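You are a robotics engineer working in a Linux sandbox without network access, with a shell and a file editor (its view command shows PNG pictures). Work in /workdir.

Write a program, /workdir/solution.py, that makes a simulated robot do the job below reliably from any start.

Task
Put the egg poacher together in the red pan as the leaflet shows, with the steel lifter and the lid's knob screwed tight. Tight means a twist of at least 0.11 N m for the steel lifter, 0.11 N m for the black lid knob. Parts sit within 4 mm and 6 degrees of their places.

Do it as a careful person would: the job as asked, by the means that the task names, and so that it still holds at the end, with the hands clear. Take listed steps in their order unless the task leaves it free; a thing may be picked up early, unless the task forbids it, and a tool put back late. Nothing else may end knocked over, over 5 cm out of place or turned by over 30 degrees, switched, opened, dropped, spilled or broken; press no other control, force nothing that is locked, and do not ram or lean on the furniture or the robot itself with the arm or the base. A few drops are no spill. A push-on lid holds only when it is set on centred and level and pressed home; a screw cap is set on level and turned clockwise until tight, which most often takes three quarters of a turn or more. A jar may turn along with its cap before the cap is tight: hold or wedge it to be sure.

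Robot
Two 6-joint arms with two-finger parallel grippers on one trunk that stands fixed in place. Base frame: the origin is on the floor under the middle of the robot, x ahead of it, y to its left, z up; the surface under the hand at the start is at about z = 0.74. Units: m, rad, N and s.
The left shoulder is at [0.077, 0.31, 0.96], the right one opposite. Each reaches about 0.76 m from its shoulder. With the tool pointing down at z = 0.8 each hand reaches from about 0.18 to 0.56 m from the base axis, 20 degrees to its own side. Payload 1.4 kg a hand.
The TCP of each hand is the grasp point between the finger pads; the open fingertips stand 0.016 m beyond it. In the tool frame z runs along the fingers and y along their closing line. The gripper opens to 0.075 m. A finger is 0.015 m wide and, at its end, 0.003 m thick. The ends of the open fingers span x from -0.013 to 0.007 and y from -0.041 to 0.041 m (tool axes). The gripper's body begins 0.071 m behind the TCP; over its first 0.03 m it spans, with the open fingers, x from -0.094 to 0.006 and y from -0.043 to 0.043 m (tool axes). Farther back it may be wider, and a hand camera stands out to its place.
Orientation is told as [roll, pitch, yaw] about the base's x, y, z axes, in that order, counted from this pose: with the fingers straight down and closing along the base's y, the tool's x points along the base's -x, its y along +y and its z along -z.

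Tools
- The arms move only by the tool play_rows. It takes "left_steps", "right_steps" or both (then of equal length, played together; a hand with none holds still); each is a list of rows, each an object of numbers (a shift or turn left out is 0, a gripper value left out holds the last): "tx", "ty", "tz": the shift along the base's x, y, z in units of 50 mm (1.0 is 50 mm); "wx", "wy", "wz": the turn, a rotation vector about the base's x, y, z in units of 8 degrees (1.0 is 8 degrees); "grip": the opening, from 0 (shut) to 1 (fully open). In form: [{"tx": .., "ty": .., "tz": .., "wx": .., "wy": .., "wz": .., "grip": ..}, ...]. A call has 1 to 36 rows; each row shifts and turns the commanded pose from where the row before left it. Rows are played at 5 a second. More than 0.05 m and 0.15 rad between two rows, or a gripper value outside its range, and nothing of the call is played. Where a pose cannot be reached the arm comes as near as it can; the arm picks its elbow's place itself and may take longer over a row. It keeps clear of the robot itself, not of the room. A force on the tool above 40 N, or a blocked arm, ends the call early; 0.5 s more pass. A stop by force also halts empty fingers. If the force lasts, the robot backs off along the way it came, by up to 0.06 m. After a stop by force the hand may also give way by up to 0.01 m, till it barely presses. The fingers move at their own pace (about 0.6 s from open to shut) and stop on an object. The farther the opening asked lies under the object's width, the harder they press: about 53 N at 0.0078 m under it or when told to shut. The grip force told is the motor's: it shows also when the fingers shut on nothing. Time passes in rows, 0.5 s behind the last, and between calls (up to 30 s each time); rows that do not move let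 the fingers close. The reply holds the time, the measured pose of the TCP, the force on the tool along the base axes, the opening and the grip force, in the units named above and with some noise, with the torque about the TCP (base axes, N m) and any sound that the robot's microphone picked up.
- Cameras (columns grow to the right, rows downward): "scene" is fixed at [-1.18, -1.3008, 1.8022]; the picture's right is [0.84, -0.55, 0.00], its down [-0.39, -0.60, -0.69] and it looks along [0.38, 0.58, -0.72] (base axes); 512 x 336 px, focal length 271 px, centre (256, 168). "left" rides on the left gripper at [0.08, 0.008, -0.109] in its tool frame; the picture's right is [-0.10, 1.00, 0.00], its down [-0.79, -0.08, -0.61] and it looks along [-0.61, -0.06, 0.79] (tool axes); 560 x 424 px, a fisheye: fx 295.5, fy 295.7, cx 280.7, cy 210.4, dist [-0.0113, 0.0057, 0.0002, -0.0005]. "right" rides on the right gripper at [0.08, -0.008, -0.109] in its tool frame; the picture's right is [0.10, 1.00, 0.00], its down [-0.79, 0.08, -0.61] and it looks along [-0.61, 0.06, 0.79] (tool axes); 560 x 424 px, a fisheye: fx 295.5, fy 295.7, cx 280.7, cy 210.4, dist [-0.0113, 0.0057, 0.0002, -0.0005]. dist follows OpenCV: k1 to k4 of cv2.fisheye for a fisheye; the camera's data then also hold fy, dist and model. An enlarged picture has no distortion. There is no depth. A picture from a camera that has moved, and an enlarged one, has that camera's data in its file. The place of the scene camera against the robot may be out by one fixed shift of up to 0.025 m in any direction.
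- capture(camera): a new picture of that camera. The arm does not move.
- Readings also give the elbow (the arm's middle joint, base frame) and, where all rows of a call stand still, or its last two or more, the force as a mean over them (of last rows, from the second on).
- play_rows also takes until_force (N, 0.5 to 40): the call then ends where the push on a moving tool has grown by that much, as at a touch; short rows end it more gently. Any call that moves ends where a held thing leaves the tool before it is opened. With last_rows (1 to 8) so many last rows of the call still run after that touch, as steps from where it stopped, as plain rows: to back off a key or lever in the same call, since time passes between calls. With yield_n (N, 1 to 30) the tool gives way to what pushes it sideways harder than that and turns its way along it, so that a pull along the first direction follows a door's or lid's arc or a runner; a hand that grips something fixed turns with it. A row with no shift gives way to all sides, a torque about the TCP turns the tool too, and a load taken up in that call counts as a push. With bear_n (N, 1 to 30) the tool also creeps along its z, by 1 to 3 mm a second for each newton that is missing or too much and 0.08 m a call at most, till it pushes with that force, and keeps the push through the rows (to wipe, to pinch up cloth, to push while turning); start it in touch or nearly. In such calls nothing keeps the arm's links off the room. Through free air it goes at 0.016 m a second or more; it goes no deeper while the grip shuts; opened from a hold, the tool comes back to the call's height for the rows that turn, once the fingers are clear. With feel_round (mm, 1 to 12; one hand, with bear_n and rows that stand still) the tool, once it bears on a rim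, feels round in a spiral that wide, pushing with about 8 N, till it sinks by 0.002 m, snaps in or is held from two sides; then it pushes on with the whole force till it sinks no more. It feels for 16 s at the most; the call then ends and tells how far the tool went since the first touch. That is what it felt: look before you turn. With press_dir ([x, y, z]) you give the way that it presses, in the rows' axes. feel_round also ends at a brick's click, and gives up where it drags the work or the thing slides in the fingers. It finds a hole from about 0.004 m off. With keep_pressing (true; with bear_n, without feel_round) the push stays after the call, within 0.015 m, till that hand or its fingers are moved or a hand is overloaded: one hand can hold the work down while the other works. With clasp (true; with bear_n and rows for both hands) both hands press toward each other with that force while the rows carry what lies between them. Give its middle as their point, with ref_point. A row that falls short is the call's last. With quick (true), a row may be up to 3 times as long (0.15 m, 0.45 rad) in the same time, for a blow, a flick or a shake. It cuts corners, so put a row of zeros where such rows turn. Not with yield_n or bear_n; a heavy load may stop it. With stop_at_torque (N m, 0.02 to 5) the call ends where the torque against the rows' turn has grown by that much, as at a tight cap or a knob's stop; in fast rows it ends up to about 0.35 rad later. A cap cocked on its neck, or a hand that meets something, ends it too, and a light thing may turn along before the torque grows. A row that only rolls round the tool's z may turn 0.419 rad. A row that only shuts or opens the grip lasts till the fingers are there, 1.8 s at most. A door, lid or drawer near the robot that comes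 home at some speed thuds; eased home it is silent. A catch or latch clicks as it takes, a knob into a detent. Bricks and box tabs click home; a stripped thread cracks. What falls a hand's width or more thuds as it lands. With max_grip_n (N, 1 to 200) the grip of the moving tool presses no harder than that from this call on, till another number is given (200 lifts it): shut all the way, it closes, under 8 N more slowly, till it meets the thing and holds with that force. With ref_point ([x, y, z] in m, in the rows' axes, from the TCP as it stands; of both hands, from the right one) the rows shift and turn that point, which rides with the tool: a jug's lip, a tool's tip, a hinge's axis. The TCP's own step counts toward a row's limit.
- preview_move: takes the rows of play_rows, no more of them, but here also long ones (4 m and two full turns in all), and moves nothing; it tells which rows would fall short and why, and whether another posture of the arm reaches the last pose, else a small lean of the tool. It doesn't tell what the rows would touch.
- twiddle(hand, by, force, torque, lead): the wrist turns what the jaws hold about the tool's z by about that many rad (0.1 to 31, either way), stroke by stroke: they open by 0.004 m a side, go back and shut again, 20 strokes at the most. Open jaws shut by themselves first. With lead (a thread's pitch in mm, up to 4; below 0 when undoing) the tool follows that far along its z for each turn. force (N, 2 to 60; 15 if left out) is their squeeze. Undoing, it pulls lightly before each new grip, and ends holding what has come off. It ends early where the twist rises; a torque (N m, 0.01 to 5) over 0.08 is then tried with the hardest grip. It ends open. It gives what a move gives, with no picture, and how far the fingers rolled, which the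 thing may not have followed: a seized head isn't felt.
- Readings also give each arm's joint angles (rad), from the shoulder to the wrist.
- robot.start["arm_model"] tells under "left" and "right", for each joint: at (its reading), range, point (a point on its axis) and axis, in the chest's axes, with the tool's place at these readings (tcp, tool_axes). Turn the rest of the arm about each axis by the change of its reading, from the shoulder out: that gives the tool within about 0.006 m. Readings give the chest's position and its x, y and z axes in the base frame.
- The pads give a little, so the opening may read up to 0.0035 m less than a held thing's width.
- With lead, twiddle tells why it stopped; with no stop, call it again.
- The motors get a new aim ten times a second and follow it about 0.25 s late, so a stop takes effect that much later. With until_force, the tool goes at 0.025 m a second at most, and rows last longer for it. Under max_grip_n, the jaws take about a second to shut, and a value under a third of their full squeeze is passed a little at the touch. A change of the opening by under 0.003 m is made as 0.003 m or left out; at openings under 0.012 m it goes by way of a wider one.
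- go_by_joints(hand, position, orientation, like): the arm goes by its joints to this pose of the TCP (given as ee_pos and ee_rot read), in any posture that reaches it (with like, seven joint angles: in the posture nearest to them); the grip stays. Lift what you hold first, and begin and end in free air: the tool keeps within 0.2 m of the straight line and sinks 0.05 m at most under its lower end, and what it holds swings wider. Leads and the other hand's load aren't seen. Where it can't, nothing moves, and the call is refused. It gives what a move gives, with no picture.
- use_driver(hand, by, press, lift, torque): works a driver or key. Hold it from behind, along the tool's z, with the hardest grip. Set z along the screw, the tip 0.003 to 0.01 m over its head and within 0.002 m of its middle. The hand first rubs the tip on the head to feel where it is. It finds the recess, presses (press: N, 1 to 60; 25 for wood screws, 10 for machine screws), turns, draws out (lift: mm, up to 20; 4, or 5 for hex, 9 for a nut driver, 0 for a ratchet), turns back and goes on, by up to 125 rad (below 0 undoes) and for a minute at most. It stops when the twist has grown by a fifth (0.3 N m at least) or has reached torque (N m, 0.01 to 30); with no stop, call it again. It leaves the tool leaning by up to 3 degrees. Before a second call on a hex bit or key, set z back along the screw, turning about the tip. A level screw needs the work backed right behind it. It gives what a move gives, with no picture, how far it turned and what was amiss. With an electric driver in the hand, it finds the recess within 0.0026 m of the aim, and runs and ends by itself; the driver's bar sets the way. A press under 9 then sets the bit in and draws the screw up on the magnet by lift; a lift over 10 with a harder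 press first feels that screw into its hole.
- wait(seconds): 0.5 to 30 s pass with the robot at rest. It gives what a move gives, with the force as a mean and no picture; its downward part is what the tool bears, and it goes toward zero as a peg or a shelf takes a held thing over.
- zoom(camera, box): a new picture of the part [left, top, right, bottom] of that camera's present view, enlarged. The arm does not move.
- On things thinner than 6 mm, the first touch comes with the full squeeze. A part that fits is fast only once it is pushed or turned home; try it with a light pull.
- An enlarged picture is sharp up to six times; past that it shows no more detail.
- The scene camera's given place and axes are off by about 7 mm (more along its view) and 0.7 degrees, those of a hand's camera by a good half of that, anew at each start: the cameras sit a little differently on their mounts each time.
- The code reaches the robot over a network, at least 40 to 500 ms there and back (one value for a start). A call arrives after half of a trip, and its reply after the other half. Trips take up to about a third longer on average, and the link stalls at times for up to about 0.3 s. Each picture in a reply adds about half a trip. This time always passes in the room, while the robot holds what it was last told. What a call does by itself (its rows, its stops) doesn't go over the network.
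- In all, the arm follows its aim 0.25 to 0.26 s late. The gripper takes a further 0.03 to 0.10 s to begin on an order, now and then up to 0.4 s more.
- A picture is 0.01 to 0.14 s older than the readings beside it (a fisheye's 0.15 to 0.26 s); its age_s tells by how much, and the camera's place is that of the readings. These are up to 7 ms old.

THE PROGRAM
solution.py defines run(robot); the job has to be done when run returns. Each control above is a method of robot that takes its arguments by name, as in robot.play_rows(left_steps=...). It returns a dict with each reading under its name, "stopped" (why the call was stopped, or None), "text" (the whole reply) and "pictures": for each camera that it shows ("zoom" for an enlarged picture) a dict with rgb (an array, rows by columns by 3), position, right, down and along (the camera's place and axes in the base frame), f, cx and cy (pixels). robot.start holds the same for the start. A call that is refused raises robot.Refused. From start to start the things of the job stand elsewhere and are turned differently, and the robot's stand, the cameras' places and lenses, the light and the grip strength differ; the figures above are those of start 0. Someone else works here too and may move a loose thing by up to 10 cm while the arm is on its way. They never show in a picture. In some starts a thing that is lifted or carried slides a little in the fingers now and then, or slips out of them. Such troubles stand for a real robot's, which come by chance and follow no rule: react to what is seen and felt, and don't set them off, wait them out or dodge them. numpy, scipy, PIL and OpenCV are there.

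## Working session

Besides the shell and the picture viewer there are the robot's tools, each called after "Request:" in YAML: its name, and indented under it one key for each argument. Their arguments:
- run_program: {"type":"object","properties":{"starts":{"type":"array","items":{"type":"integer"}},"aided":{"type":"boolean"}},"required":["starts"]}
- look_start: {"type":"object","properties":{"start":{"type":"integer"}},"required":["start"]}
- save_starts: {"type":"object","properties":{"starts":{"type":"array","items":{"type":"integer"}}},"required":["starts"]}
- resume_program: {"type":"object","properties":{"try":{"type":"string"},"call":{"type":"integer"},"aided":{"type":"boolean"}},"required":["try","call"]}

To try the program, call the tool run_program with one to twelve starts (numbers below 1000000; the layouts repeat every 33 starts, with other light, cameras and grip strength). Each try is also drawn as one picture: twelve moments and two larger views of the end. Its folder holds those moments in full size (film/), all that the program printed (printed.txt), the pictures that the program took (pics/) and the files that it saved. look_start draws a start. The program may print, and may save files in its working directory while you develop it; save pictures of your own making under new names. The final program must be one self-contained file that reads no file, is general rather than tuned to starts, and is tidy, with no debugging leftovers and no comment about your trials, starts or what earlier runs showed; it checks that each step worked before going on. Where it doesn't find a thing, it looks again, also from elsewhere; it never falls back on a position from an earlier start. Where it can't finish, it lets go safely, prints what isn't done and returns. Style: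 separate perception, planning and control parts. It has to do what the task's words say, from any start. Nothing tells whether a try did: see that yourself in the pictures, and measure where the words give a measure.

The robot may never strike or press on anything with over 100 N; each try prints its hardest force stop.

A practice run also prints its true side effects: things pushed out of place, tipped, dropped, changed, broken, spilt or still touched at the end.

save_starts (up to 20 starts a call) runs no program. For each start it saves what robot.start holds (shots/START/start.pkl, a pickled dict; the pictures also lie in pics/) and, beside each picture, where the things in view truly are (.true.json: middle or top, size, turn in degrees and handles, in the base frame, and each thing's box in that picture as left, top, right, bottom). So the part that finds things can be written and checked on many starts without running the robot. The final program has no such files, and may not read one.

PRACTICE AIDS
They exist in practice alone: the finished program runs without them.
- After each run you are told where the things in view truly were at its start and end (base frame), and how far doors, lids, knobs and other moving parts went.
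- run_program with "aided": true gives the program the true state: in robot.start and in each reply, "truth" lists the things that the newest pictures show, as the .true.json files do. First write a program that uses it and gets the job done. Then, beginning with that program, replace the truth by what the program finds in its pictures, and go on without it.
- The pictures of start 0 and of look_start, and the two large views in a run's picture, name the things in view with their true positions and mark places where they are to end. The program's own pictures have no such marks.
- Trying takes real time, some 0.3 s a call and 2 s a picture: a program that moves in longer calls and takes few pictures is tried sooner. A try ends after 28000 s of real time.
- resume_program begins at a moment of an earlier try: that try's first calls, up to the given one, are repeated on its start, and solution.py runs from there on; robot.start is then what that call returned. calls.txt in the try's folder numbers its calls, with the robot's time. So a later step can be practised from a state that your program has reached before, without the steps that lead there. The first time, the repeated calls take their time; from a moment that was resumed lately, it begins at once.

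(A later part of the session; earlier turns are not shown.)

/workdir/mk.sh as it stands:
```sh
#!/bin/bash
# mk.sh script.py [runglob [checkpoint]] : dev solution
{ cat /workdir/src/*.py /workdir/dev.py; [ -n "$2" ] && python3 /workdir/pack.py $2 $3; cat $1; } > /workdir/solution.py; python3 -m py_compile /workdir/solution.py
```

```bash
cd /workdir; cat src/d_fit.py src/e_find.py src/e_world.py
```

```text
# ---- Fitting a shape's outline to the edges in pictures ------------------------------

def edges_near(view, points, tangents, reach):
    """Searches a picture across an outline, up to the reach to either side.

    Returns the directions of search, and for each point the offsets and the worth (0 to 1)
    of its best edges.
    """
    across = unit(np.cross(tangents, points - view.eye))
    pixel = np.median(length(points - view.eye)) / view.f
    step = max(reach / 16, 0.7 * pixel)
    count = int(max(4, reach / step)) + 2
    offsets = np.arange(-count, count + 1) * step
    uv = view.project(points)
    normal = (view.project(points + step * across) - uv) / step
    along = unit(normal)[:, ::-1] * [-1, 1] * (2 * step / pixel)
    strips = uv[:, None] + offsets[:, None] * normal[:, None] + np.multiply.outer([-1, 0, 1], along)[:, :, None]
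    colour = sample(view.blurred(0.8 * step / pixel), strips)
    mean = colour.mean(0)
    strength = length(mean[:, 2:] - mean[:, :-2]) - 0.4 * length(colour[2] - colour[0])[:, 1:-1]
    before, here, after = strength[:, :-2], strength[:, 1:-1], strength[:, 2:]
    contrast = np.maximum(here, 0) / (length(mean[:, 2:-2]) + 60)
    worth = contrast ** 2 / (contrast ** 2 + 0.025 ** 2) * (here > before) * (here >= after)
    places = offsets[2:-2] + 0.5 * step * (after - before) / np.maximum(2 * here - before - after, 1e-6)
    best = np.argsort(-worth, axis=1)[:, :4]
    return across, np.take_along_axis(places, best, 1), np.take_along_axis(worth, best, 1), step


class Evidence:
    """The edges near a shape's outline in some pictures, as a function of a small step of its pose."""

    def __init__(self, shape, pose, views, reach, others=()):
        self.centre, found = shape.centre(pose), []
        for view in views:
            points, tangents = shape.outline(pose, view.eye)
            seen = view.sees(points)
            for other in others:
                if other.shape.may_hide(other.pose, self.centre, shape.radius, view.eye):
                    seen &= ~other.shape.hides(other.pose, points, view.eye)
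            if seen.sum() >= 8:
                across, places, worth, step = edges_near(view, points[seen], tangents[seen], reach)
                slopes = np.c_[across, np.cross(points[seen] - self.centre, across)]
                slack = np.hypot(1.3 * step, (0.15 if len(views) == 1 else 0.6) * MM)
                found.append((slopes / slack, places / slack, worth))
        found = found or [(np.zeros((1, 6)), np.zeros((1, 4)), np.zeros((1, 4)))]
        self.slopes, self.places, self.worth = (np.vstack(column) for column in zip(*found))

    def matches(self, steps, stride=1):
        misses = self.places[::stride].astype(np.float32) - (steps @ self.slopes[::stride].T).astype(np.float32)[..., None]
        return self.worth[::stride].astype(np.float32) * np.exp(-0.5 * misses ** 2)

    def score(self, steps, stride=1):
        return self.matches(steps, stride).max(-1).mean(-1)

    def surplus(self):
        """How many more of the outline's points are found than by chance."""
        return (self.score(np.zeros(6)) - 0.3) * len(self.slopes)

    def search(self, spread):
        """The best step among random ones, drawn ever closer round the best."""
        random, centre, width = np.random.default_rng(0), np.zeros(6), spread
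        for _ in range(4):
            steps = np.r_[[centre], centre + width * random.normal(size=(400, 6))]
            merit = self.score(steps, 1 + len(self.slopes) // 200) - 0.004 * ((steps / spread) ** 2).sum(1)
            centre, width = steps[merit.argmax()], 0.55 * width
        return centre

    def refine(self, step, offset, spread):
        """Weighted least squares from a step, held by a prior from which the pose is already offset."""
        rows = np.arange(len(self.slopes))
        for _ in range(6):
            matches = self.matches(step)
            best = matches.argmax(1)
            weighted = self.slopes.T * matches[rows, best] * 40 / len(rows)
            step = np.linalg.solve(weighted @ self.slopes + np.diag(spread ** -2.0),
                                   weighted @ self.places[rows, best] - offset / spread ** 2)
        return step


def fit(shape, pose, views, spread, others=(), reaches=(12 * MM, 4 * MM, 1.5 * MM)):
    """The pose near a given one that best lays the shape's outline on the pictures' edges.

    The spread tells how far off the given pose may be. Returns the pose and the share of the
    outline that was found.
    """
    total = np.zeros(6)
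    for reach in reaches:
        evidence = Evidence(shape, pose, views, reach, others)
        limit = np.repeat([0.4 * reach, 0.4 * reach / shape.radius], 3)
        step = evidence.refine(evidence.search(np.minimum(spread, limit)), total, spread)
        pose = shift(evidence.centre + step[:3]) @ rotate(step[3:]) @ shift(-evidence.centre) @ pose
        total += step
    return pose, evidence.score(step) * min(1, len(evidence.slopes) / 30)


# ---- Finding things on the table -----------------------------------------------------

MAP_STEP = 2 * MM
MAP = level_grid(MAP_STEP, (0.0, 0.9), (-0.7, 0.84))


def map_cells(points):
    """The rows and columns of the map under these points."""
    cells = np.rint((points[..., :2] - MAP[0, 0, :2]) / MAP_STEP).astype(int)
    return tuple(np.moveaxis(np.clip(cells, 0, np.array(MAP.shape[:2]) - 1), -1, 0))


def pooled(views, z, feature, hiders=(), kind=np.float32):
    """A map of a feature of the pictures on the level z: its mean over those that see each spot."""
    total, count = np.zeros(MAP.shape[:2], kind), np.full(MAP.shape[:2], 0.5, np.float32)
    for view in views:
        window = tuple(slice(*ends) for ends in map_cells(view.eye + np.array([[-0.45], [0.45]])))
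        image, valid = top_view(view, MAP[window] + z * Z, hiders)
        valid = erode(valid, 5)
        total[window] += feature(image, valid) * valid
        count[window] += valid
    return total / count


def busyness(image, valid):
    """Large where edges of several directions lie close together, as on a small thing."""
    squares = squared_slopes(image) * valid
    edges = squares / np.sqrt(abs(squares) + 0.1)
    return blur(abs(edges), 4) - np.hypot(blur(edges.real, 4), blur(edges.imag, 4))


def peaks(response, count, spacing):
    """The cells of the highest local maxima of a map."""
    cells = np.argwhere((response == ndimage.maximum_filter(response, int(spacing / MAP_STEP))) & (response > 0))
    return cells[np.argsort(-response[tuple(cells.T)])[:count]]


def best_of(scored, count):
    return [item for _, item in sorted(scored, key=lambda entry: -entry[0])[:count]]


def trace_guesses(shape, views, height, levels, yaws, allowed):
    """Upright poses at which the edges on the table match those that a large thing has at one height."""
    points, tangents = shape.outline(np.eye(4), 3 * Z)
    level = (abs(points[:, 2] - height) < 2 * MM) & (abs(tangents[:, 2]) < 0.1)
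    spectra = []
    for yaw in yaws:
        trace = np.zeros(MAP.shape[:2], np.complex64)
        cells = np.rint(transform(spin(Z, yaw), points[level])[:, :2] / MAP_STEP).astype(int)
        trace[tuple(cells.T)] = -np.exp(2j * (heading(tangents[level]) + yaw))
        spectra.append(fft.fft2(trace).conj())
    found = []
    for z in levels:
        edges = fft.fft2(pooled(views, z + height, lambda image, _: edginess(image), kind=np.complex64))
        responses = np.array([blur(fft.ifft2(edges * spectrum).real, 1) for spectrum in spectra])
        found += [(responses[:, i, j].max(), shift(MAP[i, j] + z * Z) @ spin(Z, yaws[responses[:, i, j].argmax()]))
                  for i, j in peaks(responses.max(0) * allowed, 4, 0.05)]
    return best_of(found, 5)


def views_of(shape, pose, views, others, count=5):
    """The nearest views that show a thing's middle."""
    centre = shape.centre(pose)[None]
    showing = [view for view in views if shape.radius > 0.05 and view.sees(transform(pose, shape.sparse)).mean() > 0.4
               or view.sees(centre)[0] and not any(o.shape.hides(o.pose, centre, view.eye)[0] for o in others)]
    return sorted(showing, key=lambda view: length(view.eye - centre[0]))[:count]


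def scan(shape, pose, views, offsets):
    """How well a thing's outline runs along the pictures' edges when it is shifted by each offset."""
    total, centre = np.zeros(len(offsets)), shape.centre(pose)
    for view in views:
        points, tangents = shape.outline(pose, view.eye)
        uv, normals = view.edge_pixels(points[::1 + len(points) // 50], tangents[::1 + len(points) // 50])
        edges = sample(view.edges, uv + (view.project(centre + offsets) - view.project(centre))[:, None])
        doubled = np.c_[normals[:, 1] ** 2 - normals[:, 0] ** 2, 2 * normals.prod(1)]
        total += (edges * doubled).sum(-1).mean(-1)
    return total / (len(views) + 0.5)


def spot_guesses(shape, spot, views):
    """The poses at rest near a spot on the ground that best match the pictures' edges, some for each tilt."""
    steps, guesses = np.arange(-20, 21, 2), []
    offsets = lattice(steps, steps, (0, 5, 10) if len(views) > 1 else (5,)) * MM
    for lean in shape.tilts:
        poses = shape.resting(spot, spin(Z, around(1 + int(15.5 * np.sin(lean)))) @ spin(Y, lean))
        scans = [scan(shape, pose, views, offsets) for pose in poses]
        guesses += best_of([(s.max(), shift(offsets[s.argmax()]) @ pose) for s, pose in zip(scans, poses)], 1 + len(poses) // 8)
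    return guesses


def best_spin(shape, pose, views, others):
    """The pose turned about its own axis so that most of its outline is found."""
    if shape not in (PAN, PLATE, CUP):
        return pose
    poses = pose @ spin(Z, np.arange(0, shape.period, 6 * DEG))
    return max(poses, key=lambda p: Evidence(shape, p, views, 6 * MM, others).surplus())


def best_fit(shape, guesses, views, others):
    """The best pose that comes of several rough guesses, and its score."""
    spread, rough, fine = np.repeat([5 * MM, min(12 * DEG, 8 * MM / shape.radius)], 3), [], [(None, 0)]
    for pose in guesses:
        pose, score = fit(shape, pose, views_of(shape, pose, views, others), spread, others, (8 * MM, 4 * MM))
        rough.append((score, pose))
    tried = []
    for pose in best_of(rough, 3):
        if not any(apart(pose, p) < 4 * MM and axis_of(pose) @ axis_of(p) > 0.99 for p in tried):
            tried.append(pose)
            showing = views_of(shape, pose, views, others)
            fine.append(fit(shape, best_spin(shape, pose, showing, others), showing, spread, others, (4 * MM, 2 * MM)))
    return max(fine, key=lambda entry: entry[1])


# ---- What is known of the table ------------------------------------------------------

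SEEN_WELL, SURE = 0.45, 0.6  # scores of a fit: enough where a thing is expected, and enough anywhere
ROUGHLY, CLOSELY = (np.repeat([mm * MM, degrees * DEG], 3) for mm, degrees in ((5, 6), (2, 3)))


@dataclass(eq=False)
class Thing:
    shape: Shape
    pose: np.ndarray = None  # None while it isn't found
    candidates: list = field(default_factory=list)  # poses that need a closer look

    @property
    def centre(self):
        return self.shape.centre(self.pose)


def shadow(points, margin=0.0):
    """The cells of the map under a convex body."""
    mask = np.zeros(MAP.shape[:2], np.uint8)
    cv2.fillConvexPoly(mask, cv2.convexHull(np.int32(np.stack(map_cells(points)[::-1], -1))), 1)
    return dilate(mask > 0, 1 + 2 * int(margin / MAP_STEP))


def cloud_of(thing):
    return transform(thing.pose, thing.shape.cloud)


def spun_like(shape, pose, reference):
    """Among the poses at which a thing looks the same, the one nearest to a reference."""
    turn = yaw_of(inverse(pose) @ reference)
    return pose @ spin(Z, turn - wrap(turn, shape.period) if shape.period else turn)


class World:
    """The things of the job and the ground that they lie on."""

    def __init__(self):
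        self.pan, self.leaflet, self.plate, self.lid, self.knob, self.lifter = (
            Thing(shape) for shape in (PAN, LEAFLET, PLATE, LID, KNOB, LIFTER))
        self.boards, self.cups = [Thing(BOARD) for _ in range(2)], [Thing(CUP) for _ in range(4)]
        self.things = [self.pan, self.leaflet, *self.boards, self.plate, self.lid, *self.cups, self.knob, self.lifter]
        self.assembly = {self.pan: np.eye(4)}  # what is put together so far, with its pose in the pan's frame
        self.table = self.cloth = self.rack = np.zeros(MAP.shape[:2], bool)

    def known(self, *but):
        return [t for t in self.things if t.pose is not None and t.shape is not BOARD and t not in but]

    def loose(self, *but):
        """The things that may be moved, each by itself."""
        return [t for t in self.things if t.shape not in (BOARD, LEAFLET) and t not in but
                and (t is self.pan or t not in self.assembly)]

    def mount(self, thing, pose):
        self.assembly[thing], thing.pose = inverse(self.pan.pose) @ pose, pose

    def move(self, thing, pose):
        """Notes a thing's pose; what is put together moves as one."""
        thing.pose = pose
        if thing in self.assembly:
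            pan = levelled(pose) @ inverse(self.assembly[thing])
            for member, local in self.assembly.items():
                member.pose = pan @ local

    def ground(self):
        """The height of the table and the boards, over the map."""
        ground = np.full(MAP.shape[:2], TABLE_Z, np.float32)
        for board in self.boards:
            if board.pose is not None:
                ground[shadow(cloud_of(board))] = TABLE_Z + 10 * MM
        return ground

    def heights(self, *but):
        """The height of everything but some things, over the map."""
        heights = self.ground() + 9 * MM * self.rack + 45 * MM * self.cloth
        for thing in self.known(*but):
            points = cloud_of(thing)
            np.maximum.at(heights, map_cells(points), points[:, 2])
        return heights

    def fit(self, thing, views, spread, pose=None):
        """The thing's pose near where it is expected, and the score of that."""
        limit = np.minimum(spread, np.repeat([1, 2 * spread[0] / thing.shape.radius], 3))
        reaches = np.geomspace(2.4 * spread[0], 1.5 * MM, 3)
        return fit(thing.shape, thing.pose if pose is None else pose, views, limit, self.known(thing), reaches)

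    def map_all(self, views):
        """Finds the table's top by its wood, cloth by its red checks, and all things."""
        wood = erode(pooled(views, TABLE_Z, lambda image, _: coloured(image, *WOOD)) > 0.45, 7)
        labels, _ = ndimage.label(wood)
        sizes = np.bincount(labels.ravel())[labels]
        self.table = shadow(MAP[wood & (sizes > 0.3 * sizes[wood].max(initial=0))])
        for thing in self.things[:2]:
            self.search(thing, views)
        red = pooled(views, TABLE_Z + 0.015, lambda image, _: coloured(image, *RED), self.known()) > 0.2
        for thing in self.things[2:6]:
            self.search(thing, views)
        self.cloth = dilate(red, 29) & self.table
        for thing in self.things[:6]:
            if thing.pose is not None:
                self.cloth &= ~shadow(cloud_of(thing), 0.04 * (thing in self.things[:2]))
        for thing in self.things[6:]:
            self.search(thing, views)
        if self.plate.pose is not None:
            self.rack = shadow(cloud_of(self.plate))

    def free_for(self, shape):
        """The cells of the map at which the middle of a thing may lie."""
        free = dilate(self.table, 15) & ~self.cloth
        for other in self.things:
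            if other.pose is not None and (other.shape is not BOARD or shape is BOARD):
                free &= ~shadow(cloud_of(other), 0.1 * (shape is BOARD))
        return free

    def guesses(self, shape, views):
        """Rough poses at which a thing may lie, in groups by their spot, and how much each spot stands out."""
        free, grounds = self.free_for(shape), TABLE_Z + np.array([0, 10, 20]) * MM
        traces = {PAN: (RIM, grounds[:1], [0], free),
                  LEAFLET: (0, grounds[:1], np.arange(-30, 30, 1.5) * DEG, erode(self.table, 61)),
                  BOARD: (10 * MM, grounds[:1], np.arange(-45, 45, 2) * DEG, free),
                  PLATE: (PLATE_TOP, grounds, np.arange(0, 90, 10) * DEG, free),
                  LID: (10 * MM, grounds[:2], [0], free)}
        if shape in traces:
            yield trace_guesses(shape, views, *traces[shape]), 1
            return
        feature, count = (lambda image, _: coloured(image, *YELLOW), 2) if shape is CUP else (busyness, 6)
        response = blur(pooled(views, TABLE_Z + shape.middle[2] + 2 * MM, feature, self.known()), 4) * free
        for i, j in peaks(response, count, 0.04):
            spot = MAP[i, j] + TABLE_Z * Z
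            showing = views_of(shape, shape.resting(spot, np.eye(4)), views, self.known())
            yield spot_guesses(shape, spot, showing), response[i, j] / response.max()

    def search(self, thing, views, former=None):
        """Looks for a thing where it was and all over the table; unless it is sure, the candidates are kept."""
        found = []
        for guesses, weight in itertools.chain([([former], 1)] * (former is not None), self.guesses(thing.shape, views)):
            pose, score = best_fit(thing.shape, guesses, views, self.known())
            found += [(score + 0.2 * weight, pose)] * int(score > 0.25)
            if score > SURE + 0.1:
                break
        thing.candidates = [] if max([merit for merit, _ in found], default=0) > SURE + 0.15 else best_of(found, 5)
        for pose in best_of(found, 1):
            self.move(thing, pose if former is None or thing is not self.pan else spun_like(PAN, pose, former))
        return max([merit for merit, _ in found], default=0)

    def refind(self, thing, wide, close):
        """Finds how a part lies that is about where it was thought, from a wide and an enlarged picture."""
        shape, others, guesses = thing.shape, self.known(thing), [thing.pose]
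        if len(shape.tilts) > 1 and self.fit(thing, [close], ROUGHLY)[1] < 0.75:
            guesses += spot_guesses(shape, np.r_[thing.centre[:2], cloud_of(thing)[:, 2].min() - 5 * MM], [wide])
        pose, score = best_fit(shape, guesses, [close], others)
        if score >= SEEN_WELL:
            thing.pose = pose
        return score

    def update(self, views, *but):
        """Checks that the loose things are where they were, and looks for those that aren't."""
        lost = {thing: None for thing in self.loose(*but) if thing.pose is None}
        for thing in [t for t in self.loose(*but) if t not in lost]:
            showing = views_of(thing.shape, thing.pose, views, self.known(thing))
            pose, score = self.fit(thing, showing, ROUGHLY)
            if score > SURE:
                self.move(thing, pose)
            elif len(showing) > 1:
                lost[thing] = thing.pose
        for thing in list(lost) + list(self.assembly) * (self.pan in lost):
            thing.pose = None
        for thing in [t for t in self.things if t in lost]:
            self.search(thing, views, lost[thing])

    def doubted(self, view, *but):
        """The loose things near the hand that a view ought to show, but doesn't."""
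        doubted = []
        for thing in self.loose(*but):
            if thing.pose is not None and apart(thing.pose, view.tool) < 0.13 + thing.shape.radius:
                points, _ = thing.shape.outline(thing.pose, view.eye)
                hidden = [other.shape.hides(other.pose, points, view.eye) for other in self.known(thing)]
                if (view.sees(points) & ~np.any(hidden, 0)).mean() > 0.6 and self.fit(thing, [view], ROUGHLY)[1] < 0.4:
                    doubted.append(thing)
        return doubted
```

```bash
cd /workdir; cat src/f_plan.py src/g_control.py
```

```text
# ======================================================================================
# Planning
# ======================================================================================

def finger_points(opening):
    """Points on the lower part of both fingers, in the tool frame."""
    points = []
    for z in np.r_[16:-9:-4, -9:-41:-7.7]:
        near, far, thick = (np.interp(-z, -FINGER[:, 0], FINGER[:, k]) for k in (1, 2, 3))
        across = np.linspace(near, far, 5 if z > -10 else 8)
        points.append(lattice(across, np.outer((1, -1), opening / 2 / MM + np.array([0, thick])).ravel(), (z,)))
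    return np.vstack(points) * MM


def body_points(opening):
    """Points on the rest of the hand: the fingers' heels, the body, the camera and the wrist."""
    wide = max(45, opening / 2 / MM + 25)
    blocks = (((-46, -wide, -54), (8, wide, -42)), ((-94, -wide, -100), (9, wide, -54)),
              ((-94, -68, -170), (9, 68, -100)), ((10, -20, -135), (90, 20, -102)), ((90, -20, -135), (102, 20, -116)), ((-90, -45, -215), (2, 45, -170)))
    return np.vstack([Block(low, high, 20).surface(22 * MM) for low, high in blocks])


class Relief:
    """How high things stand over each cell of the map."""

    def __init__(self, heights):
        self.heights, self._widened = heights.astype(np.float32), {}

    def clearance(self, poses, points, margin):
        """For each pose, how far its points stay above everything that lies within a margin of them."""
        if margin not in self._widened:
            size = 1 + 2 * round(margin / MAP_STEP)
            disc = cv2.getStructuringElement(cv2.MORPH_ELLIPSE, (size + 2, size + 2))[1:-1, 1:-1]
            self._widened[margin] = cv2.dilate(self.heights, disc.copy())
        gaps = [np.zeros(0)]
        for k in range(0, len(poses), 500):
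            placed = transform(poses[k:k + 500].astype(np.float32), points.astype(np.float32))
            gaps.append((placed[..., 2] - self._widened[margin][map_cells(placed)]).min(-1))
        return np.concatenate(gaps)


def route(model, heights, start, goal, points):
    """Joint angles that take the tool from the angles start to the pose goal, as low as is safe for its points."""
    relief, end = Relief(np.maximum(heights, TABLE_Z + 0.05)), model.joints(goal, 0.75)
    line = model.tool(np.linspace(start, end, 30))
    for altitude in np.arange(TABLE_Z, 1.12, 0.01):
        across = model.joints(raised(line, np.maximum(altitude - line[:, 2, 3], 0)), 0.75)
        if relief.clearance(model.tool(across), points, 20 * MM).min() > 15 * MM:
            return np.r_[np.linspace(start, across[0], 8), across, np.linspace(across[-1], end, 8)]
    raise Mishap("there is no free way for the hand")


def viewing_pose(side, point):
    """A tool pose from which the hand's camera has a good view of a point on the table."""
    away = (point - ARM_BASE[side]) * [1, 1, 0]
    distance = np.clip(length(away) + 0.01, 0.28, 0.55)
    pitch = np.interp(length(away), (0.2, 0.4, 0.65), (-5, 10, 30)) * DEG
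    return tool_pose(np.r_[(ARM_BASE[side] + distance * unit(away))[:2], TABLE_Z + 0.14], heading(away), pitch)


# ---- Grasps --------------------------------------------------------------------------

def tips_at(r, z):
    """The pads' place, for each pitch, that keeps the fingertips at a height."""
    return lambda pitch: np.outer(z + 5 * np.cos(pitch) + 7.4 * abs(np.sin(pitch)), Z) + r * X


def pads_at(z):
    return lambda pitch: np.outer(np.full(len(pitch), z), Z)


class Grip:
    """A way to hold a part, given in mm and degrees, with its tool poses in the part's frame.

    The poses have a row for each pitch and a column for each turn about the part's axis.
    A roll of 90 closes the fingers along that axis.
    """

    def __init__(self, pads, width, opening, force, pitches, turns=range(0, 360, 15), roll=0, cost=0.0):
        self.width, self.opening, self.force, self.cost = width * MM, opening * MM, force, cost
        pitches, turns = np.array(pitches)[:, None] * DEG, np.array(turns) * DEG
        self.poses = shift(pads(pitches)[:, None] * MM) @ spin(Z, turns) @ spin(X, roll * DEG) @ tool_pose(0 * Z, 0, pitches)
        self.fingers, self.body = finger_points(self.opening), body_points(self.opening)

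    def holds(self, opening):
        return abs(opening - self.width) < 2.5 * MM + 0.12 * self.width


ANY_PITCH, FROM_ABOVE, FROM_BELOW = range(-180, 180, 5), range(-30, 51, 5), np.r_[-180:-115:5, 120:180:5]
GRIPS = {
    PLATE: [Grip(tips_at(0, 4.1), 4.5, 22, 200, FROM_ABOVE)],
    LID: [Grip(tips_at(0, 31), 4.5, 22, 200, FROM_ABOVE)],
    LIFTER: [Grip(pads_at(25), 22.5, 38, 40, ANY_PITCH),
             Grip(pads_at(8), 16.5, 31, 40, FROM_BELOW, cost=2),
             Grip(pads_at(17), 32.5, 47, 30, [0], range(0, 360, 5), roll=90, cost=2)],
    KNOB: [Grip(pads_at(27), 38, 55, 40, ANY_PITCH),
           Grip(pads_at(8), 22, 35, 40, FROM_BELOW, cost=1),
           Grip(pads_at(17), 32.5, 53, 30, [0], range(0, 360, 5), roll=90, cost=4)],
    CUP: [Grip(tips_at(25.5, 32.5), 15, 27, 20, FROM_ABOVE, turns=(0, 180)),
          Grip(pads_at(28), 63, 75, 10, range(-180, 180, 5), range(0, 360, 10), cost=8),
          Grip(pads_at(12), 49, 75, 10, FROM_BELOW, cost=8)],
}
HOVER = 35 * MM


def backed_off(tools, distance):
    """The tool poses moved upward without a shift along the fingers' closing line."""
    closing = tools[..., :3, 1]
    return shift(distance * unit(Z - closing * closing[..., 2:])) @ tools


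def upright_frame(shape, pose):
    """The pose, for a round part turned about its axis so that its y lies level."""
    axis = axis_of(pose)
    return pose if shape.period else shift(place_of(pose)) @ spin(Z, heading(axis)) @ spin(Y, tilt(pose))


class Rater:
    """Rates tool poses by how easily an arm reaches them and by how much room the hand has there."""

    def __init__(self, heights, models):
        beside_trunk = (abs(MAP[..., 1]) < 0.4) * np.select([MAP[..., 0] < 0.12, MAP[..., 0] < 0.15], [1.1, 0.86])
        self.relief, self.models = Relief(np.maximum(heights, beside_trunk)), models

    def rate(self, side, grip, tools):
        """The cost of each of an array of tool poses; infinite where it can't be used."""
        costs = np.full(tools.shape[:-2], np.inf)
        index = np.argwhere((tools[..., 2, 2] < -np.cos(56 * DEG)) & (abs(tools[..., 2, 1]) < np.sin(32 * DEG)))
        q = self.models[side].joints(tools[tuple(index.T)])
        reached = (leeway(q) > 0.1) & (q[:, 2] > 0.68)
        index, q = index[reached], q[reached]
        poses = tools[tuple(index.T)]
        cost = 25 * np.maximum(1.2 - q[:, 2], 0) ** 2 + q[:, 4] ** 2 + 0.3 * q[:, 5] ** 2 + grip.cost \
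            + 4 * (1 + poses[:, 2, 2]) + 8 * poses[:, 2, 1] ** 2
        hover = backed_off(poses, HOVER)
        q = self.models[side].joints(hover)
        cost[(leeway(q) < 0.04) | (q[:, 2] < 0.55)] = np.inf
        for at, points, margin, gap, penalty in (
                (poses, grip.fingers, 2, 1, np.inf), (poses, grip.body, 12, 3, np.inf), (hover, grip.fingers, 4, 1, np.inf),
                (poses, grip.fingers, 4, 1, 3), (poses, grip.fingers, 8, 1, 1), (poses, grip.body, 20, 10, 1.5)):
            left = np.flatnonzero(np.isfinite(cost))
            cost[left[self.relief.clearance(at[left], points, margin * MM) < gap * MM]] += penalty
        costs[tuple(index.T)] = cost
        return costs


# ---- From where a part lies to where it belongs --------------------------------------

@dataclass(eq=False)
class Place:
    """Where a part can be set down: on a base, relative to that, or else on the table."""
    local: np.ndarray
    hover: float = 15 * MM  # how far above it the part is still free of everything
    base: Thing = None
    cost: float = 0.0
    fall: float = 0.0  # how far above it the part is let go

    @property
    def pose(self):
        return self.local if self.base is None else levelled(self.base.pose) @ self.local

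    @property
    def release(self):
        return raised(self.pose, self.fall)


HOP = 12  # the cost of picking a part up once more


def stopovers(world, thing, random):
    """Random places on free, flat ground, at which a part can be left to take it again otherwise."""
    shape, ground = thing.shape, world.ground()
    flat = (cv2.morphologyEx(ground, cv2.MORPH_GRADIENT, np.ones((3, 3))) < 3 * MM) & erode(world.table, 21)
    free = (world.heights(thing) - ground < 3 * MM) & ~world.cloth & ~world.rack
    flat, free = (ndimage.distance_transform_edt(mask, MAP_STEP) for mask in (flat, free))
    near = np.minimum(*(length((MAP - base)[..., :2]) for base in ARM_BASE.values())) < 0.55
    cells = np.argwhere((flat > 0.7 * shape.radius + 15 * MM) & (free > shape.radius + 15 * MM) & near)
    places = []
    for i, j in random.permutation(cells)[:{PLATE: 60, LID: 120}.get(shape, 240)]:
        lean = 0 if random.random() < 0.6 or len(shape.tilts) == 1 else shape.tilts[1]
        pose = shape.resting(MAP[i, j] + ground[i, j] * Z, spin(Z, random.uniform(0, 2 * np.pi)) @ spin(Y, lean))
        places.append(Place(pose, cost=2 * apart(pose, thing.pose) + 3 * (lean > 0) + 3 * np.exp(-30 * (free[i, j] - shape.radius))))
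    return places


class Planner:
    """Chooses the grasps and stopovers that bring a part to one of its goals at the least cost."""

    def __init__(self, world, thing, goals, models, random):
        self.world, self.shape, self.goals = world, thing.shape, goals
        self.rater = Rater(world.heights(thing), models)
        self.places = goals + stopovers(world, thing, random)
        self.releases = np.array([place.release for place in self.places])
        self.ways = list(itertools.product(SIDES, GRIPS[thing.shape]))
        at = {way: self._pooled(self._place_costs(*way, way[1].poses)) for way in self.ways}
        self.rest = np.array([place.cost if place in goals else np.inf for place in self.places])
        for _ in range(5):
            self.onward = {way: (at[way] + self.rest[:, None, None]).min(0) for way in self.ways}
            from_there = np.min([(at[way] + self.onward[way]).min((1, 2)) for way in self.ways], 0)
            self.rest[len(goals):] = (HOP + from_there + [place.cost for place in self.places])[len(goals):]

    def _pooled(self, costs):
        """For a round part, the turn about its axis is free each time."""
        return costs if self.shape.period else costs.min(-1, keepdims=True)

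    def _place_costs(self, side, grip, grasps):
        costs = self.rater.rate(side, grip, self.releases[:, None, None] @ grasps)
        if self.shape in (LIFTER, KNOB):
            pitch = np.arctan2(-grasps[..., 2, 0], -grasps[..., 2, 2])
            costs[:len(self.goals)] += np.where(abs(pitch - 13 * DEG) < 26 * DEG, 8 * (pitch - 20 * DEG) ** 2, np.inf)
        return costs

    def grasp(self, pose):
        """The best way to pick the part up at a pose: its cost, the side, the grip and the tool pose in the part's frame."""
        frame, options = upright_frame(self.shape, pose), []
        sunk = np.clip(-Relief(self.world.ground()).clearance(frame[None], self.shape.sparse, 0)[0], 0, 3 * MM)
        skews = (0, 10, -10, 20, -20) if self.shape in (LIFTER, KNOB) and np.sin(tilt(pose)) > 0.9 else (0,)
        for (side, grip), skew in itertools.product(self.ways, skews):
            pads = shift(place_of(frame @ grip.poses @ shift(PAD)))
            tools = pads @ spin(Z, skew * DEG) @ inverse(pads) @ frame @ grip.poses
            costs = self.rater.rate(side, grip, raised(tools, sunk)) + self.onward[side, grip] + (skew / 5) ** 2
            best = np.unravel_index(costs.argmin(), costs.shape)
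            options.append((costs[best], side, grip, inverse(pose) @ tools[best]))
        return min(options, key=lambda option: option[0])

    def placing(self, side, grip, held):
        """The best place for the part as it sits in the hand, and the tool pose there."""
        grasps = spin(Z, around(1 if self.shape.period else 36)[None]) @ inverse(held)
        if not self.shape.period:
            grasps = spin(Z, -heading(inverse(held)[:3, 1]) + np.pi / 2) @ grasps
        costs = self._place_costs(side, grip, grasps)[:, 0] + np.minimum(self.rest, 1000)[:, None]
        if not np.isfinite(costs.min()):
            raise Mishap(f"there is no place for the {self.shape.name} as it is held")
        place, turn = np.unravel_index(costs.argmin(), costs.shape)
        return self.places[place], self.releases[place] @ grasps[0, turn]


def plan_strokes(world, screw, models):
    """The side and the tool poses, in the screw's frame, of the best clockwise stroke on its head."""
    grip, rater, options = GRIPS[screw.shape][0], Rater(world.heights(screw), models), []
    pitches, turns = np.arange(0, 41, 5) * DEG, around(72)
    grasps = tool_pose(place_of(grip.poses[0, 0] @ shift(PAD)), turns, pitches[:, None])
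    for side in SIDES:
        costs = rater.rate(side, grip, shift(place_of(screw.pose)) @ grasps)
        for count in range(7, 30, 2):
            worst = ndimage.maximum_filter1d(costs, count, mode="wrap") + 120 / count
            pitch, turn = np.unravel_index(worst.argmin(), worst.shape)
            options.append((worst[pitch, turn], side, grasps[pitch, (turn + count // 2 - np.arange(count)) % 72]))
    cost, side, stroke = min(options, key=lambda option: option[0])
    if not np.isfinite(cost):
        raise Mishap(f"no hand can turn the {screw.shape.name}")
    return side, stroke


def seats(world, thing):
    """The places where a part belongs. The screwed parts stop short of them, where their threads begin."""
    if thing is world.plate:
        turns = yaw_of(world.pan.pose) + around(4) - yaw_of(thing.pose)
        return [Place(shift(LEDGE * Z) @ spin(Z, a), 36 * MM, world.pan, abs(wrap(turn))) for a, turn in zip(around(4), turns)]
    if thing is world.lifter:
        return [Place(shift((PLATE_TOP + 7 * MM) * Z), 13 * MM, world.plate)]
    if thing is world.lid:
        return [Place(shift((RIM - LID_LIP) * Z), 18 * MM, world.pan)]
    if thing is world.knob:
        return [Place(shift((LID_TOP + 3 * MM) * Z), 17 * MM, world.lid)]
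    places = [Place(shift(hole + (PLATE_TOP - FLANGE) * Z) @ spin(Z, heading(hole)), 35 * MM - fall, world.plate, cost, fall)
              for hole in HOLES for cost, fall in ((0, 0), (4, 9 * MM))]
    return [p for p in places if all(apart(p.pose, cup.pose) > 0.02 for cup in world.cups if cup in world.assembly)]


def awkward_first(world, thing, places, models):
    """The holes that a cup held by its tab can hardly reach, if there are any: they need their neighbours empty."""
    rater, grip = Rater(world.heights(thing), models), GRIPS[CUP][0]
    easy = [p for p in places if min(rater.rate(side, grip, p.release @ grip.poses).min() for side in SIDES) < 9]
    return [p for p in places if all(apart(p.pose, other.pose) > 0.02 for other in easy)] or places


# ======================================================================================
# Control
# ======================================================================================

ROW_KEYS = ("tx", "ty", "tz", "wx", "wy", "wz")
ROW_UNITS = np.repeat([0.05, 8 * DEG], 3)
ROWS_IN_A_CALL = 36


class Hand:
    """One arm with its gripper and camera, told where the tool is truly to go."""

    def __init__(self, robot, side):
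        self.robot, self.side, self.reply = robot, side, robot.start
        picture = robot.start["pictures"][side]
        self.model = ArmModel(side, inverse(self.read_pose) @ given_pose(picture))
        self.lens = View(picture, self.model, self.opening)
        self.push = 0.0  # the upward force that the arm is set to exert

    def reading(self, name):
        return np.array(self.reply[f"{self.side}_{name}"], float)

    @property
    def read_pose(self):
        turn = Rotation.from_euler("xyz", self.reading("ee_rot")).as_rotvec()
        return shift(self.reading("ee_pos")) @ rotate(turn) @ TOOL_DOWN

    @property
    def q(self):
        return joints_for(self.side, self.read_pose)

    @property
    def pose(self):
        return self.model.tool(self.q)

    @property
    def opening(self):
        return float(self.reading("grip_width"))

    @property
    def force(self):
        """The force on the tool beyond the one that it is set to bear."""
        return self.reading("ft_force") + self.push * Z

    def play(self, rows, **options):
        """Plays rows; False if the torque asked for ended them. Any other early end is a mishap."""
        try:
            self.reply = self.robot.play_rows(**{f"{self.side}_steps": rows}, **options)
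        except self.robot.Refused as refusal:
            raise Mishap(f"a move was refused: {refusal}")
        stopped = self.reply["stopped"]
        if stopped:
            self.push = 0.0
        if stopped and not ("stop_at_torque" in options and "torque grew" in stopped):
            raise Mishap(stopped)
        if any("out of reach" in key for key in self.reply):
            raise Mishap(f"the {self.side} arm fell short")
        return not stopped

    def step(self, steps, opening=None, rest=1, **options):
        """Takes steps of the pose, a row for each, and rests for some rows."""
        rows = [dict(zip(ROW_KEYS, row)) for row in (np.reshape(steps, (-1, 6)) / ROW_UNITS).tolist()] + [{}] * rest
        if opening is not None:
            rows[0] = dict(rows[0], grip=opening / FULL_OPENING)
        return all(self.play(rows[k:k + ROWS_IN_A_CALL], **options) for k in range(0, len(rows), ROWS_IN_A_CALL))

    def _aims(self, q, push):
        return forward(self.side, q + give(self.side, q, push * Z))

    def follow(self, path, pace=0.04, **options):
        """Goes along a finely divided path of joint angles, easing in and out; pace is the longest row."""
        aims = self._aims(path, self.push)
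        steps = difference(aims[1:], aims[:-1])
        effort = np.maximum(length(steps[:, :3]) / pace, length(steps[:, 3:]) / min(0.13, 8 * pace))
        progress = np.r_[0, np.cumsum(effort + 1e-9)]
        count = int(progress[-1]) + 3
        speeds = np.minimum(np.minimum(np.arange(count), np.arange(count)[::-1]) + 1, 3)
        marks = np.r_[0, np.cumsum(speeds)] / speeds.sum() * progress[-1]
        aims = self._aims(np.stack([np.interp(marks, progress, joint) for joint in path.T], -1), self.push)
        return self.step(difference(aims[1:], aims[:-1]), **options)

    def glide(self, pose, pace=0.008, **options):
        """Goes to a pose in a straight line, or as near as the arm easily reaches."""
        line = nudged(self.pose, np.linspace(0, difference(pose, self.pose), 20))
        self.follow(np.r_[[self.q], self.model.joints(line[1:], 0.55)], pace, **options)

    def settle(self, pose, within=0.5 * MM):
        """Makes up for friction and sag till the tool rests at the pose, or bears on something."""
        for _ in range(8):
            miss = difference(pose, self.pose)
            level, height, turn = length(miss[:2]) > within, abs(miss[2]) > 2 * within, length(miss[3:]) > 0.6 * DEG
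            if not (level or height or turn) or length(self.force) > 4.5:
                break
            self.step([np.clip(miss * np.repeat([level, height, turn], [2, 1, 3]), -0.02, 0.02)])

    def approach(self, poses, within=0.5 * MM):
        """Goes from pose to pose, and comes to rest exactly at each."""
        for pose in poses:
            self.glide(pose)
            self.settle(pose, within)

    def touch_down(self, pose):
        """Lowers what is held to a pose and leaves its weight there; returns how far above the pose it rests."""
        self.glide(pose, pace=0.003)
        self.bear(-1.5)
        height = self.pose[2, 3] - pose[2, 3]
        self.bear(0.0)
        return height

    def bear(self, push):
        """Sets the soft arm to exert an upward force, with none sideways: to carry a weight or, below zero, to press."""
        change = difference(self._aims(self.q, push), self._aims(self.q, self.push))
        count = int(abs(push - self.push) / 3) + 1
        if push != self.push:
            self.push = push
            self.step([change / count] * count)

    def open_to(self, opening):
        self.play([{"grip": min(1.0, opening / FULL_OPENING)}])

    def squeeze(self, force):
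        self.play([{"grip": 0.0}, {}, {}], max_grip_n=force)

    def capture(self):
        return View(self.robot.capture(camera=self.side)["pictures"][self.side], self.model, self.opening)

    def zoom_on(self, centre, radius):
        """An enlarged picture of a ball."""
        camera = self.pose @ self.model.mount
        size = np.array(self.lens.rgb.shape[1::-1])
        half = np.clip(self.lens.f * radius / length(centre - place_of(camera)), 47, size[1] // 2)
        middle = np.clip(self.lens.project(centre, camera), half, size - half)
        reply = self.robot.zoom(camera=self.side, box=[int(edge) for edge in np.r_[middle - half, middle + half]])
        return View(reply["pictures"]["zoom"], self.model, self.opening)
```

```bash
cd /workdir; ./mk.sh e/full.py; cat dev.py; cat sh.py; cat lib.py; cat pack.py
```

```text
# ---- dev
import pickle,builtins,time,base64,zlib,traceback
np.set_printoptions(precision=2,suppress=True,linewidth=170)
_f=open("log.txt","w")
def print(*a): builtins.print(*a,file=_f,flush=True)
LOG=[]
def save(): pickle.dump(LOG,open('log.pkl','wb'))
D=np.radians
U6=np.repeat([MM,DEG],3)
def truth(reply):
    t=reply.get('truth',[]); t=t['things'] if isinstance(t,dict) else t
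    o={}
    for x in t: o.setdefault(x['name'],[]).append(x)
    return o
def show(h,tag='',pose=None):
    print(tag,'t',h.reply['time'],place_of(h.pose).round(4).tolist(),'' if pose is None else difference(h.pose,pose)/U6,'F',h.reading('ft_force'),'M',h.reading('moment'),h.opening,h.reading('grip_force'),h.reply['stopped'])
def unpack(s): return pickle.loads(zlib.decompress(base64.b64decode(s)))
from lib import *
import re
d=sorted(glob.glob('runs/*'))[-1] if sys.argv[1]=='-' else glob.glob('runs/%s*'%sys.argv[1])[0]
L=pickle.load(open(d+'/log.pkl','rb'))
cal=[e for e in L if e['tag']=='cal'][0]
models={s:ArmModel(s,*cal['models'][s]) for s in SIDES}
SH={s.name:s for s in (PAN,PLATE,LIFTER,CUP,LID,KNOB,BOARD)}
def view(i):
    e=L[i];v=View(dec(e['pic']),models[e['side']],e['opening']);v.place(models[e['side']],e['pose']);return v
if __name__=='__main__':
    a=sys.argv[2]
    if re.fullmatch(r'[\d,:]+',a): idx=[i for t in a.split(',') for i in (range(*map(int,t.split(':'))) if ':' in t else [int(t)]) if i<len(L) and 'pic' in L[i]]
    else: idx=[i for i,e in enumerate(L) if 'pic' in e and re.fullmatch(a,e['tag'])]
    n=len(idx);cols=int(sys.argv[3]) if len(sys.argv)>3 else (3 if n<=6 else 4 if n<=12 else 6); size=min(560,1600//cols)
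    sheet([label(draw(view(i),[(SH[k],p) for k,p in L[i].get('items',[])],size),'%d %s'%(i,L[i]['tag'])) for i in idx],cols); print(idx)
import glob,pickle,time,sys
exec(compile(''.join(open(f).read() for f in sorted(glob.glob('/workdir/src/*.py'))),'src','exec'))
np.set_printoptions(precision=2,suppress=True,linewidth=170)
_R=np.eye(4);_R[:3,:3]=Rotation.from_matrix(np.array([[0,1,0],[-0.7907,0,-0.6122],[-0.6122,0,0.7907]]).T).as_matrix()
MOUNT={h:shift((0.0801,s*0.0078,-0.1093))@spin(Z,s*np.radians(5.6))@_R for h,s in (('left',1),('right',-1))}
U6=np.repeat([MM,DEG],3)
def draw(view,items,size=None,crop=None):
    im=np.uint8(np.clip(255*(view.rgb/255)**0.75,0,255))[...,::-1].copy()
    k=2 if crop is None else 4
    im=cv2.resize(im,None,fx=k,fy=k,interpolation=cv2.INTER_CUBIC)
    for shape,pose in items:
        p,t=shape.outline(pose,view.eye); ok=view.sees(p)
        for (u,v),o in zip(view.project(p),ok): cv2.circle(im,(int(((u+.5)*k-.5)*8),int(((v+.5)*k-.5)*8)),20,(255,0,255) if o else (255,128,0),-1,cv2.LINE_AA,3)
    if crop is not None:
        u,v=view.project(np.array(crop[0]))*k; r=crop[1]/length(np.array(crop[0])-view.eye)*view.f*k
        im=cv2.warpAffine(im,np.array([[1,0,r-u],[0,1,r-v]]),(int(2*r),int(2*r)))
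    im=im[::-1,::-1]
    if size:
        s=size/max(im.shape[:2]); im=cv2.resize(im,None,fx=s,fy=s,interpolation=cv2.INTER_AREA)
        im=cv2.copyMakeBorder(im,0,size-im.shape[0],0,size-im.shape[1],0)
    return np.ascontiguousarray(im)
def sheet(ims,cols,name='v/a.png'):
    ims=list(ims)
    while len(ims)%cols: ims.append(ims[0]*0)
    cv2.imwrite(name,np.vstack([np.hstack(ims[i:i+cols]) for i in range(0,len(ims),cols)]))
def label(im,t): cv2.putText(im,t,(3,16),0,.55,(0,255,255),1,cv2.LINE_AA); return im
SH={s.name:s for s in (PAN,PLATE,LIFTER,CUP,LID,KNOB,BOARD)}
def dec(p): return dict(p,rgb=cv2.imdecode(p['rgb'],1)) if p['rgb'].ndim<3 else p
def load(d):
    L=pickle.load(open(d+'/log.pkl','rb'))
    cal=[e for e in L if e['tag']=='cal'][0]
    models={s:ArmModel(s,*cal['models'][s]) for s in SIDES}
    V=[]
    for e in L:
        if e['tag']=='survey':
            v=View(dec(e['pic']),models[e['side']],e['opening']);v.place(models[e['side']],e['pose']);V.append(v)
    return V,models,L
def true_things(n):
    import json
    o={}
    for cam in ('scene','left','right'):
        for f in glob.glob('/workdir/shots/%d/**/*%s.true.json'%(n%33,cam),recursive=True):
            t=json.load(open(f)); t=t['things'] if isinstance(t,dict) else t
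            for x in t: o[(x['name'],tuple(np.round(x.get('centre',[0,0,0]),2)))]=x
    return list(o.values())
def world(d):
    W=World(); P,W.table,W.cloth=pickle.load(open(d+'/world.pkl','rb'))
    for x,p in zip(W.things,P): x.pose=p
    return W
def gauge(W,t):
    a=[];b=[]
    for x,n in [(W.pan,'red poacher pan'),(W.plate,'cup plate'),(W.lid,'glass lid')]+[(c,'poaching cup') for c in W.cups]:
        c=x.shape.centre(x.pose); y=min(t[n],key=lambda y:length(c-y['centre'])); a.append(y['centre'][:2]); b.append(c[:2])
    M=cv2.estimateAffinePartial2D(np.array(a)*1000,np.array(b)*1000,method=cv2.LMEDS)[0]
    return lambda p:np.r_[M[:,:2]@p[:2]+M[:,2]/1000,p[2]]
def world_at(L,step=0):
    S=[e['state'] for e in L if e['tag']=='state' and e['state']['step']==step][0]; W=World()
    for t,p in zip(W.things,S['poses']): t.pose=p
    W.assembly={W.things[k]:p for k,p in S['asm'].items()}
    W.table,W.cloth,W.rack=(np.unpackbits(m)[:W.table.size].reshape(W.table.shape)>0 for m in S['maps'])
    return W
import pickle,zlib,base64,sys,glob
d=glob.glob('runs/'+sys.argv[1])[0]
L=pickle.load(open(d+'/log.pkl','rb')); S=[e['state'] for e in L if e['tag']=='state' and e['state']['step']==int(sys.argv[2])][0]
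print('STATE=unpack(%r)'%base64.b64encode(zlib.compress(pickle.dumps(S))).decode()); print(d,'call',S['call'],file=sys.stderr)
```

Request:
run_program:
  starts: [0,1,2,3]
  aided: true

```text
start 0: the program ran to its end; ended at 1621 s after 973 calls; force stops 0; side effects: none; picture: runs/027_start0/film.png
truly, at the start (base frame, m): red poacher pan middle [0.484, 0.09, 0.774], turned -90.0 degrees; cup plate middle [0.485, 0.445, 0.767], turned -88.0 degrees; poaching cup middle [0.33, 0.277, 0.773], turned 139.0 degrees; poaching cup middle [0.282, 0.173, 0.763], turned 163.0 degrees; poaching cup middle [0.267, -0.24, 0.767], turned 77.0 degrees; poaching cup middle [0.26, -0.07, 0.763], turned 46.0 degrees; glass lid middle [0.485, -0.251, 0.773], turned -90.0 degrees; steel lifter middle [0.433, 0.306, 0.762], turned 102.0 degrees; black lid knob middle [0.514, -0.095, 0.767], turned 46.0 degrees; cream draining board middle [0.439, -0.205, 0.745], turned -90.0 degrees; grey draining board middle [0.44, 0.395, 0.749], turned -88.0 degrees
truly, at the end (base frame, m): red poacher pan middle [0.486, 0.087, 0.774], turned -90.0 degrees; cup plate middle [0.485, 0.089, 0.788], turned -91.0 degrees; poaching cup middle [0.448, 0.054, 0.778], turned -136.0 degrees; poaching cup middle [0.45, 0.125, 0.778], turned 134.0 degrees; poaching cup middle [0.519, 0.053, 0.778], turned -45.0 degrees; poaching cup middle [0.522, 0.124, 0.778], turned 43.0 degrees; glass lid middle [0.484, 0.088, 0.824], turned -68.0 degrees; steel lifter middle [0.485, 0.089, 0.799], turned 39.0 degrees; black lid knob middle [0.484, 0.088, 0.848], turned 53.0 degrees; grey draining board middle [0.44, 0.395, 0.749], turned -88.0 degrees; cream draining board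 middle [0.439, -0.205, 0.745], turned -90.0 degrees; napkin middle [0.627, -0.47, 0.763], its own corners [[0.633, -0.485, 0.741], [0.69, -0.551, 0.745], [0.702, -0.479, 0.771], [0.507, -0.383, 0.743]], 23% lying open

start 1: the program ran to its end; ended at 295 s after 149 calls; force stops 0; side effects: none; picture: runs/027_start1/film.png
truly, at the start (base frame, m): red poacher pan middle [0.534, 0.09, 0.774], turned -90.0 degrees; cup plate middle [0.515, 0.417, 0.767], turned -85.0 degrees; poaching cup middle [0.538, 0.263, 0.773], turned -88.0 degrees; poaching cup middle [0.36, 0.286, 0.773], turned 102.0 degrees; poaching cup middle [0.333, -0.075, 0.773], turned -5.0 degrees; poaching cup middle [0.479, -0.072, 0.773], turned 168.0 degrees; glass lid middle [0.537, -0.24, 0.773], turned -87.0 degrees; steel lifter middle [0.381, 0.087, 0.752], turned -75.0 degrees; black lid knob middle [0.605, -0.067, 0.767], turned 160.0 degrees; cream draining board middle [0.488, -0.196, 0.745], turned -87.0 degrees; grey draining board middle [0.471, 0.365, 0.749], turned -85.0 degrees
truly, at the end (base frame, m): red poacher pan middle [0.534, 0.09, 0.774], turned -90.0 degrees; cup plate middle [0.534, 0.089, 0.788], turned -91.0 degrees; poaching cup middle [0.538, 0.263, 0.773], turned -88.0 degrees; poaching cup middle [0.36, 0.286, 0.773], turned 102.0 degrees; poaching cup middle [0.333, -0.075, 0.773], turned -5.0 degrees; poaching cup middle [0.479, -0.072, 0.773], turned 168.0 degrees; glass lid middle [0.537, -0.24, 0.773], turned -87.0 degrees; steel lifter middle [0.349, -0.422, 0.752], turned -148.0 degrees; black lid knob middle [0.605, -0.067, 0.767], turned 160.0 degrees; cream draining board middle [0.488, -0.196, 0.745], turned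 -87.0 degrees; grey draining board middle [0.471, 0.365, 0.749], turned -85.0 degrees; napkin middle [0.676, -0.47, 0.763], its own corners [[0.683, -0.485, 0.741], [0.739, -0.551, 0.745], [0.752, -0.479, 0.771], [0.557, -0.383, 0.743]], 23% lying open

start 2: the program ran to its end; ended at 893 s after 473 calls; force stops 0; side effects: none; picture: runs/027_start2/film.png
truly, at the start (base frame, m): red poacher pan middle [0.515, -0.001, 0.774], turned -86.0 degrees; cup plate middle [0.51, 0.35, 0.767], turned -89.0 degrees; poaching cup middle [0.455, 0.163, 0.773], turned 112.0 degrees; poaching cup middle [0.329, 0.262, 0.773], turned -76.0 degrees; poaching cup middle [0.325, -0.086, 0.763], turned 86.0 degrees; poaching cup middle [0.389, -0.231, 0.773], turned -6.0 degrees; glass lid middle [0.535, -0.351, 0.773], turned -90.0 degrees; steel lifter middle [0.555, 0.235, 0.762], turned -12.0 degrees; black lid knob middle [0.573, -0.163, 0.767], turned 87.0 degrees; grey draining board middle [0.463, 0.302, 0.749], turned -89.0 degrees; cream draining board middle [0.489, -0.305, 0.745], turned -90.0 degrees
truly, at the end (base frame, m): red poacher pan middle [0.519, -0.012, 0.774], turned -84.0 degrees; cup plate middle [0.518, -0.012, 0.788], turned -96.0 degrees; poaching cup middle [0.455, 0.163, 0.773], turned 112.0 degrees; poaching cup middle [0.329, 0.262, 0.773], turned -76.0 degrees; poaching cup middle [0.325, -0.086, 0.763], turned 86.0 degrees; poaching cup middle [0.389, -0.231, 0.773], turned -6.0 degrees; glass lid middle [0.535, -0.351, 0.773], turned -90.0 degrees; steel lifter middle [0.518, -0.012, 0.799], turned -122.0 degrees; black lid knob middle [0.573, -0.163, 0.767], turned 87.0 degrees; grey draining board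 middle [0.463, 0.302, 0.749], turned -89.0 degrees; cream draining board middle [0.489, -0.305, 0.745], turned -90.0 degrees

start 3: the program ran to its end; ended at 368 s after 173 calls; force stops 0; side effects: none; picture: runs/027_start3/film.png
truly, at the start (base frame, m): red poacher pan middle [0.534, 0.04, 0.774], turned -90.0 degrees; cup plate middle [0.522, 0.37, 0.767], turned -90.0 degrees; poaching cup middle [0.366, 0.198, 0.773], turned -111.0 degrees; poaching cup middle [0.472, 0.227, 0.773], turned 18.0 degrees; poaching cup middle [0.479, -0.113, 0.773], turned 15.0 degrees; poaching cup middle [0.351, -0.201, 0.773], turned 104.0 degrees; glass lid middle [0.535, -0.301, 0.773], turned -90.0 degrees; steel lifter middle [0.355, -0.028, 0.752], turned 8.0 degrees; black lid knob middle [0.594, -0.143, 0.767], turned -90.0 degrees; cream draining board middle [0.489, -0.255, 0.745], turned -90.0 degrees; grey draining board middle [0.474, 0.322, 0.749], turned -90.0 degrees
truly, at the end (base frame, m): red poacher pan middle [0.534, 0.04, 0.774], turned -90.0 degrees; cup plate middle [0.533, 0.04, 0.788], turned -91.0 degrees; poaching cup middle [0.366, 0.198, 0.773], turned -111.0 degrees; poaching cup middle [0.472, 0.227, 0.773], turned 18.0 degrees; poaching cup middle [0.479, -0.113, 0.773], turned 15.0 degrees; poaching cup middle [0.351, -0.201, 0.773], turned 104.0 degrees; glass lid middle [0.535, -0.301, 0.773], turned -90.0 degrees; steel lifter middle [0.434, -0.061, 0.757], turned 116.0 degrees; black lid knob middle [0.594, -0.143, 0.767], turned -90.0 degrees; grey draining board middle [0.474, 0.322, 0.749], turned -90.0 degrees; cream draining board middle [0.489, -0.255, 0.745], turned -90.0 degrees
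```

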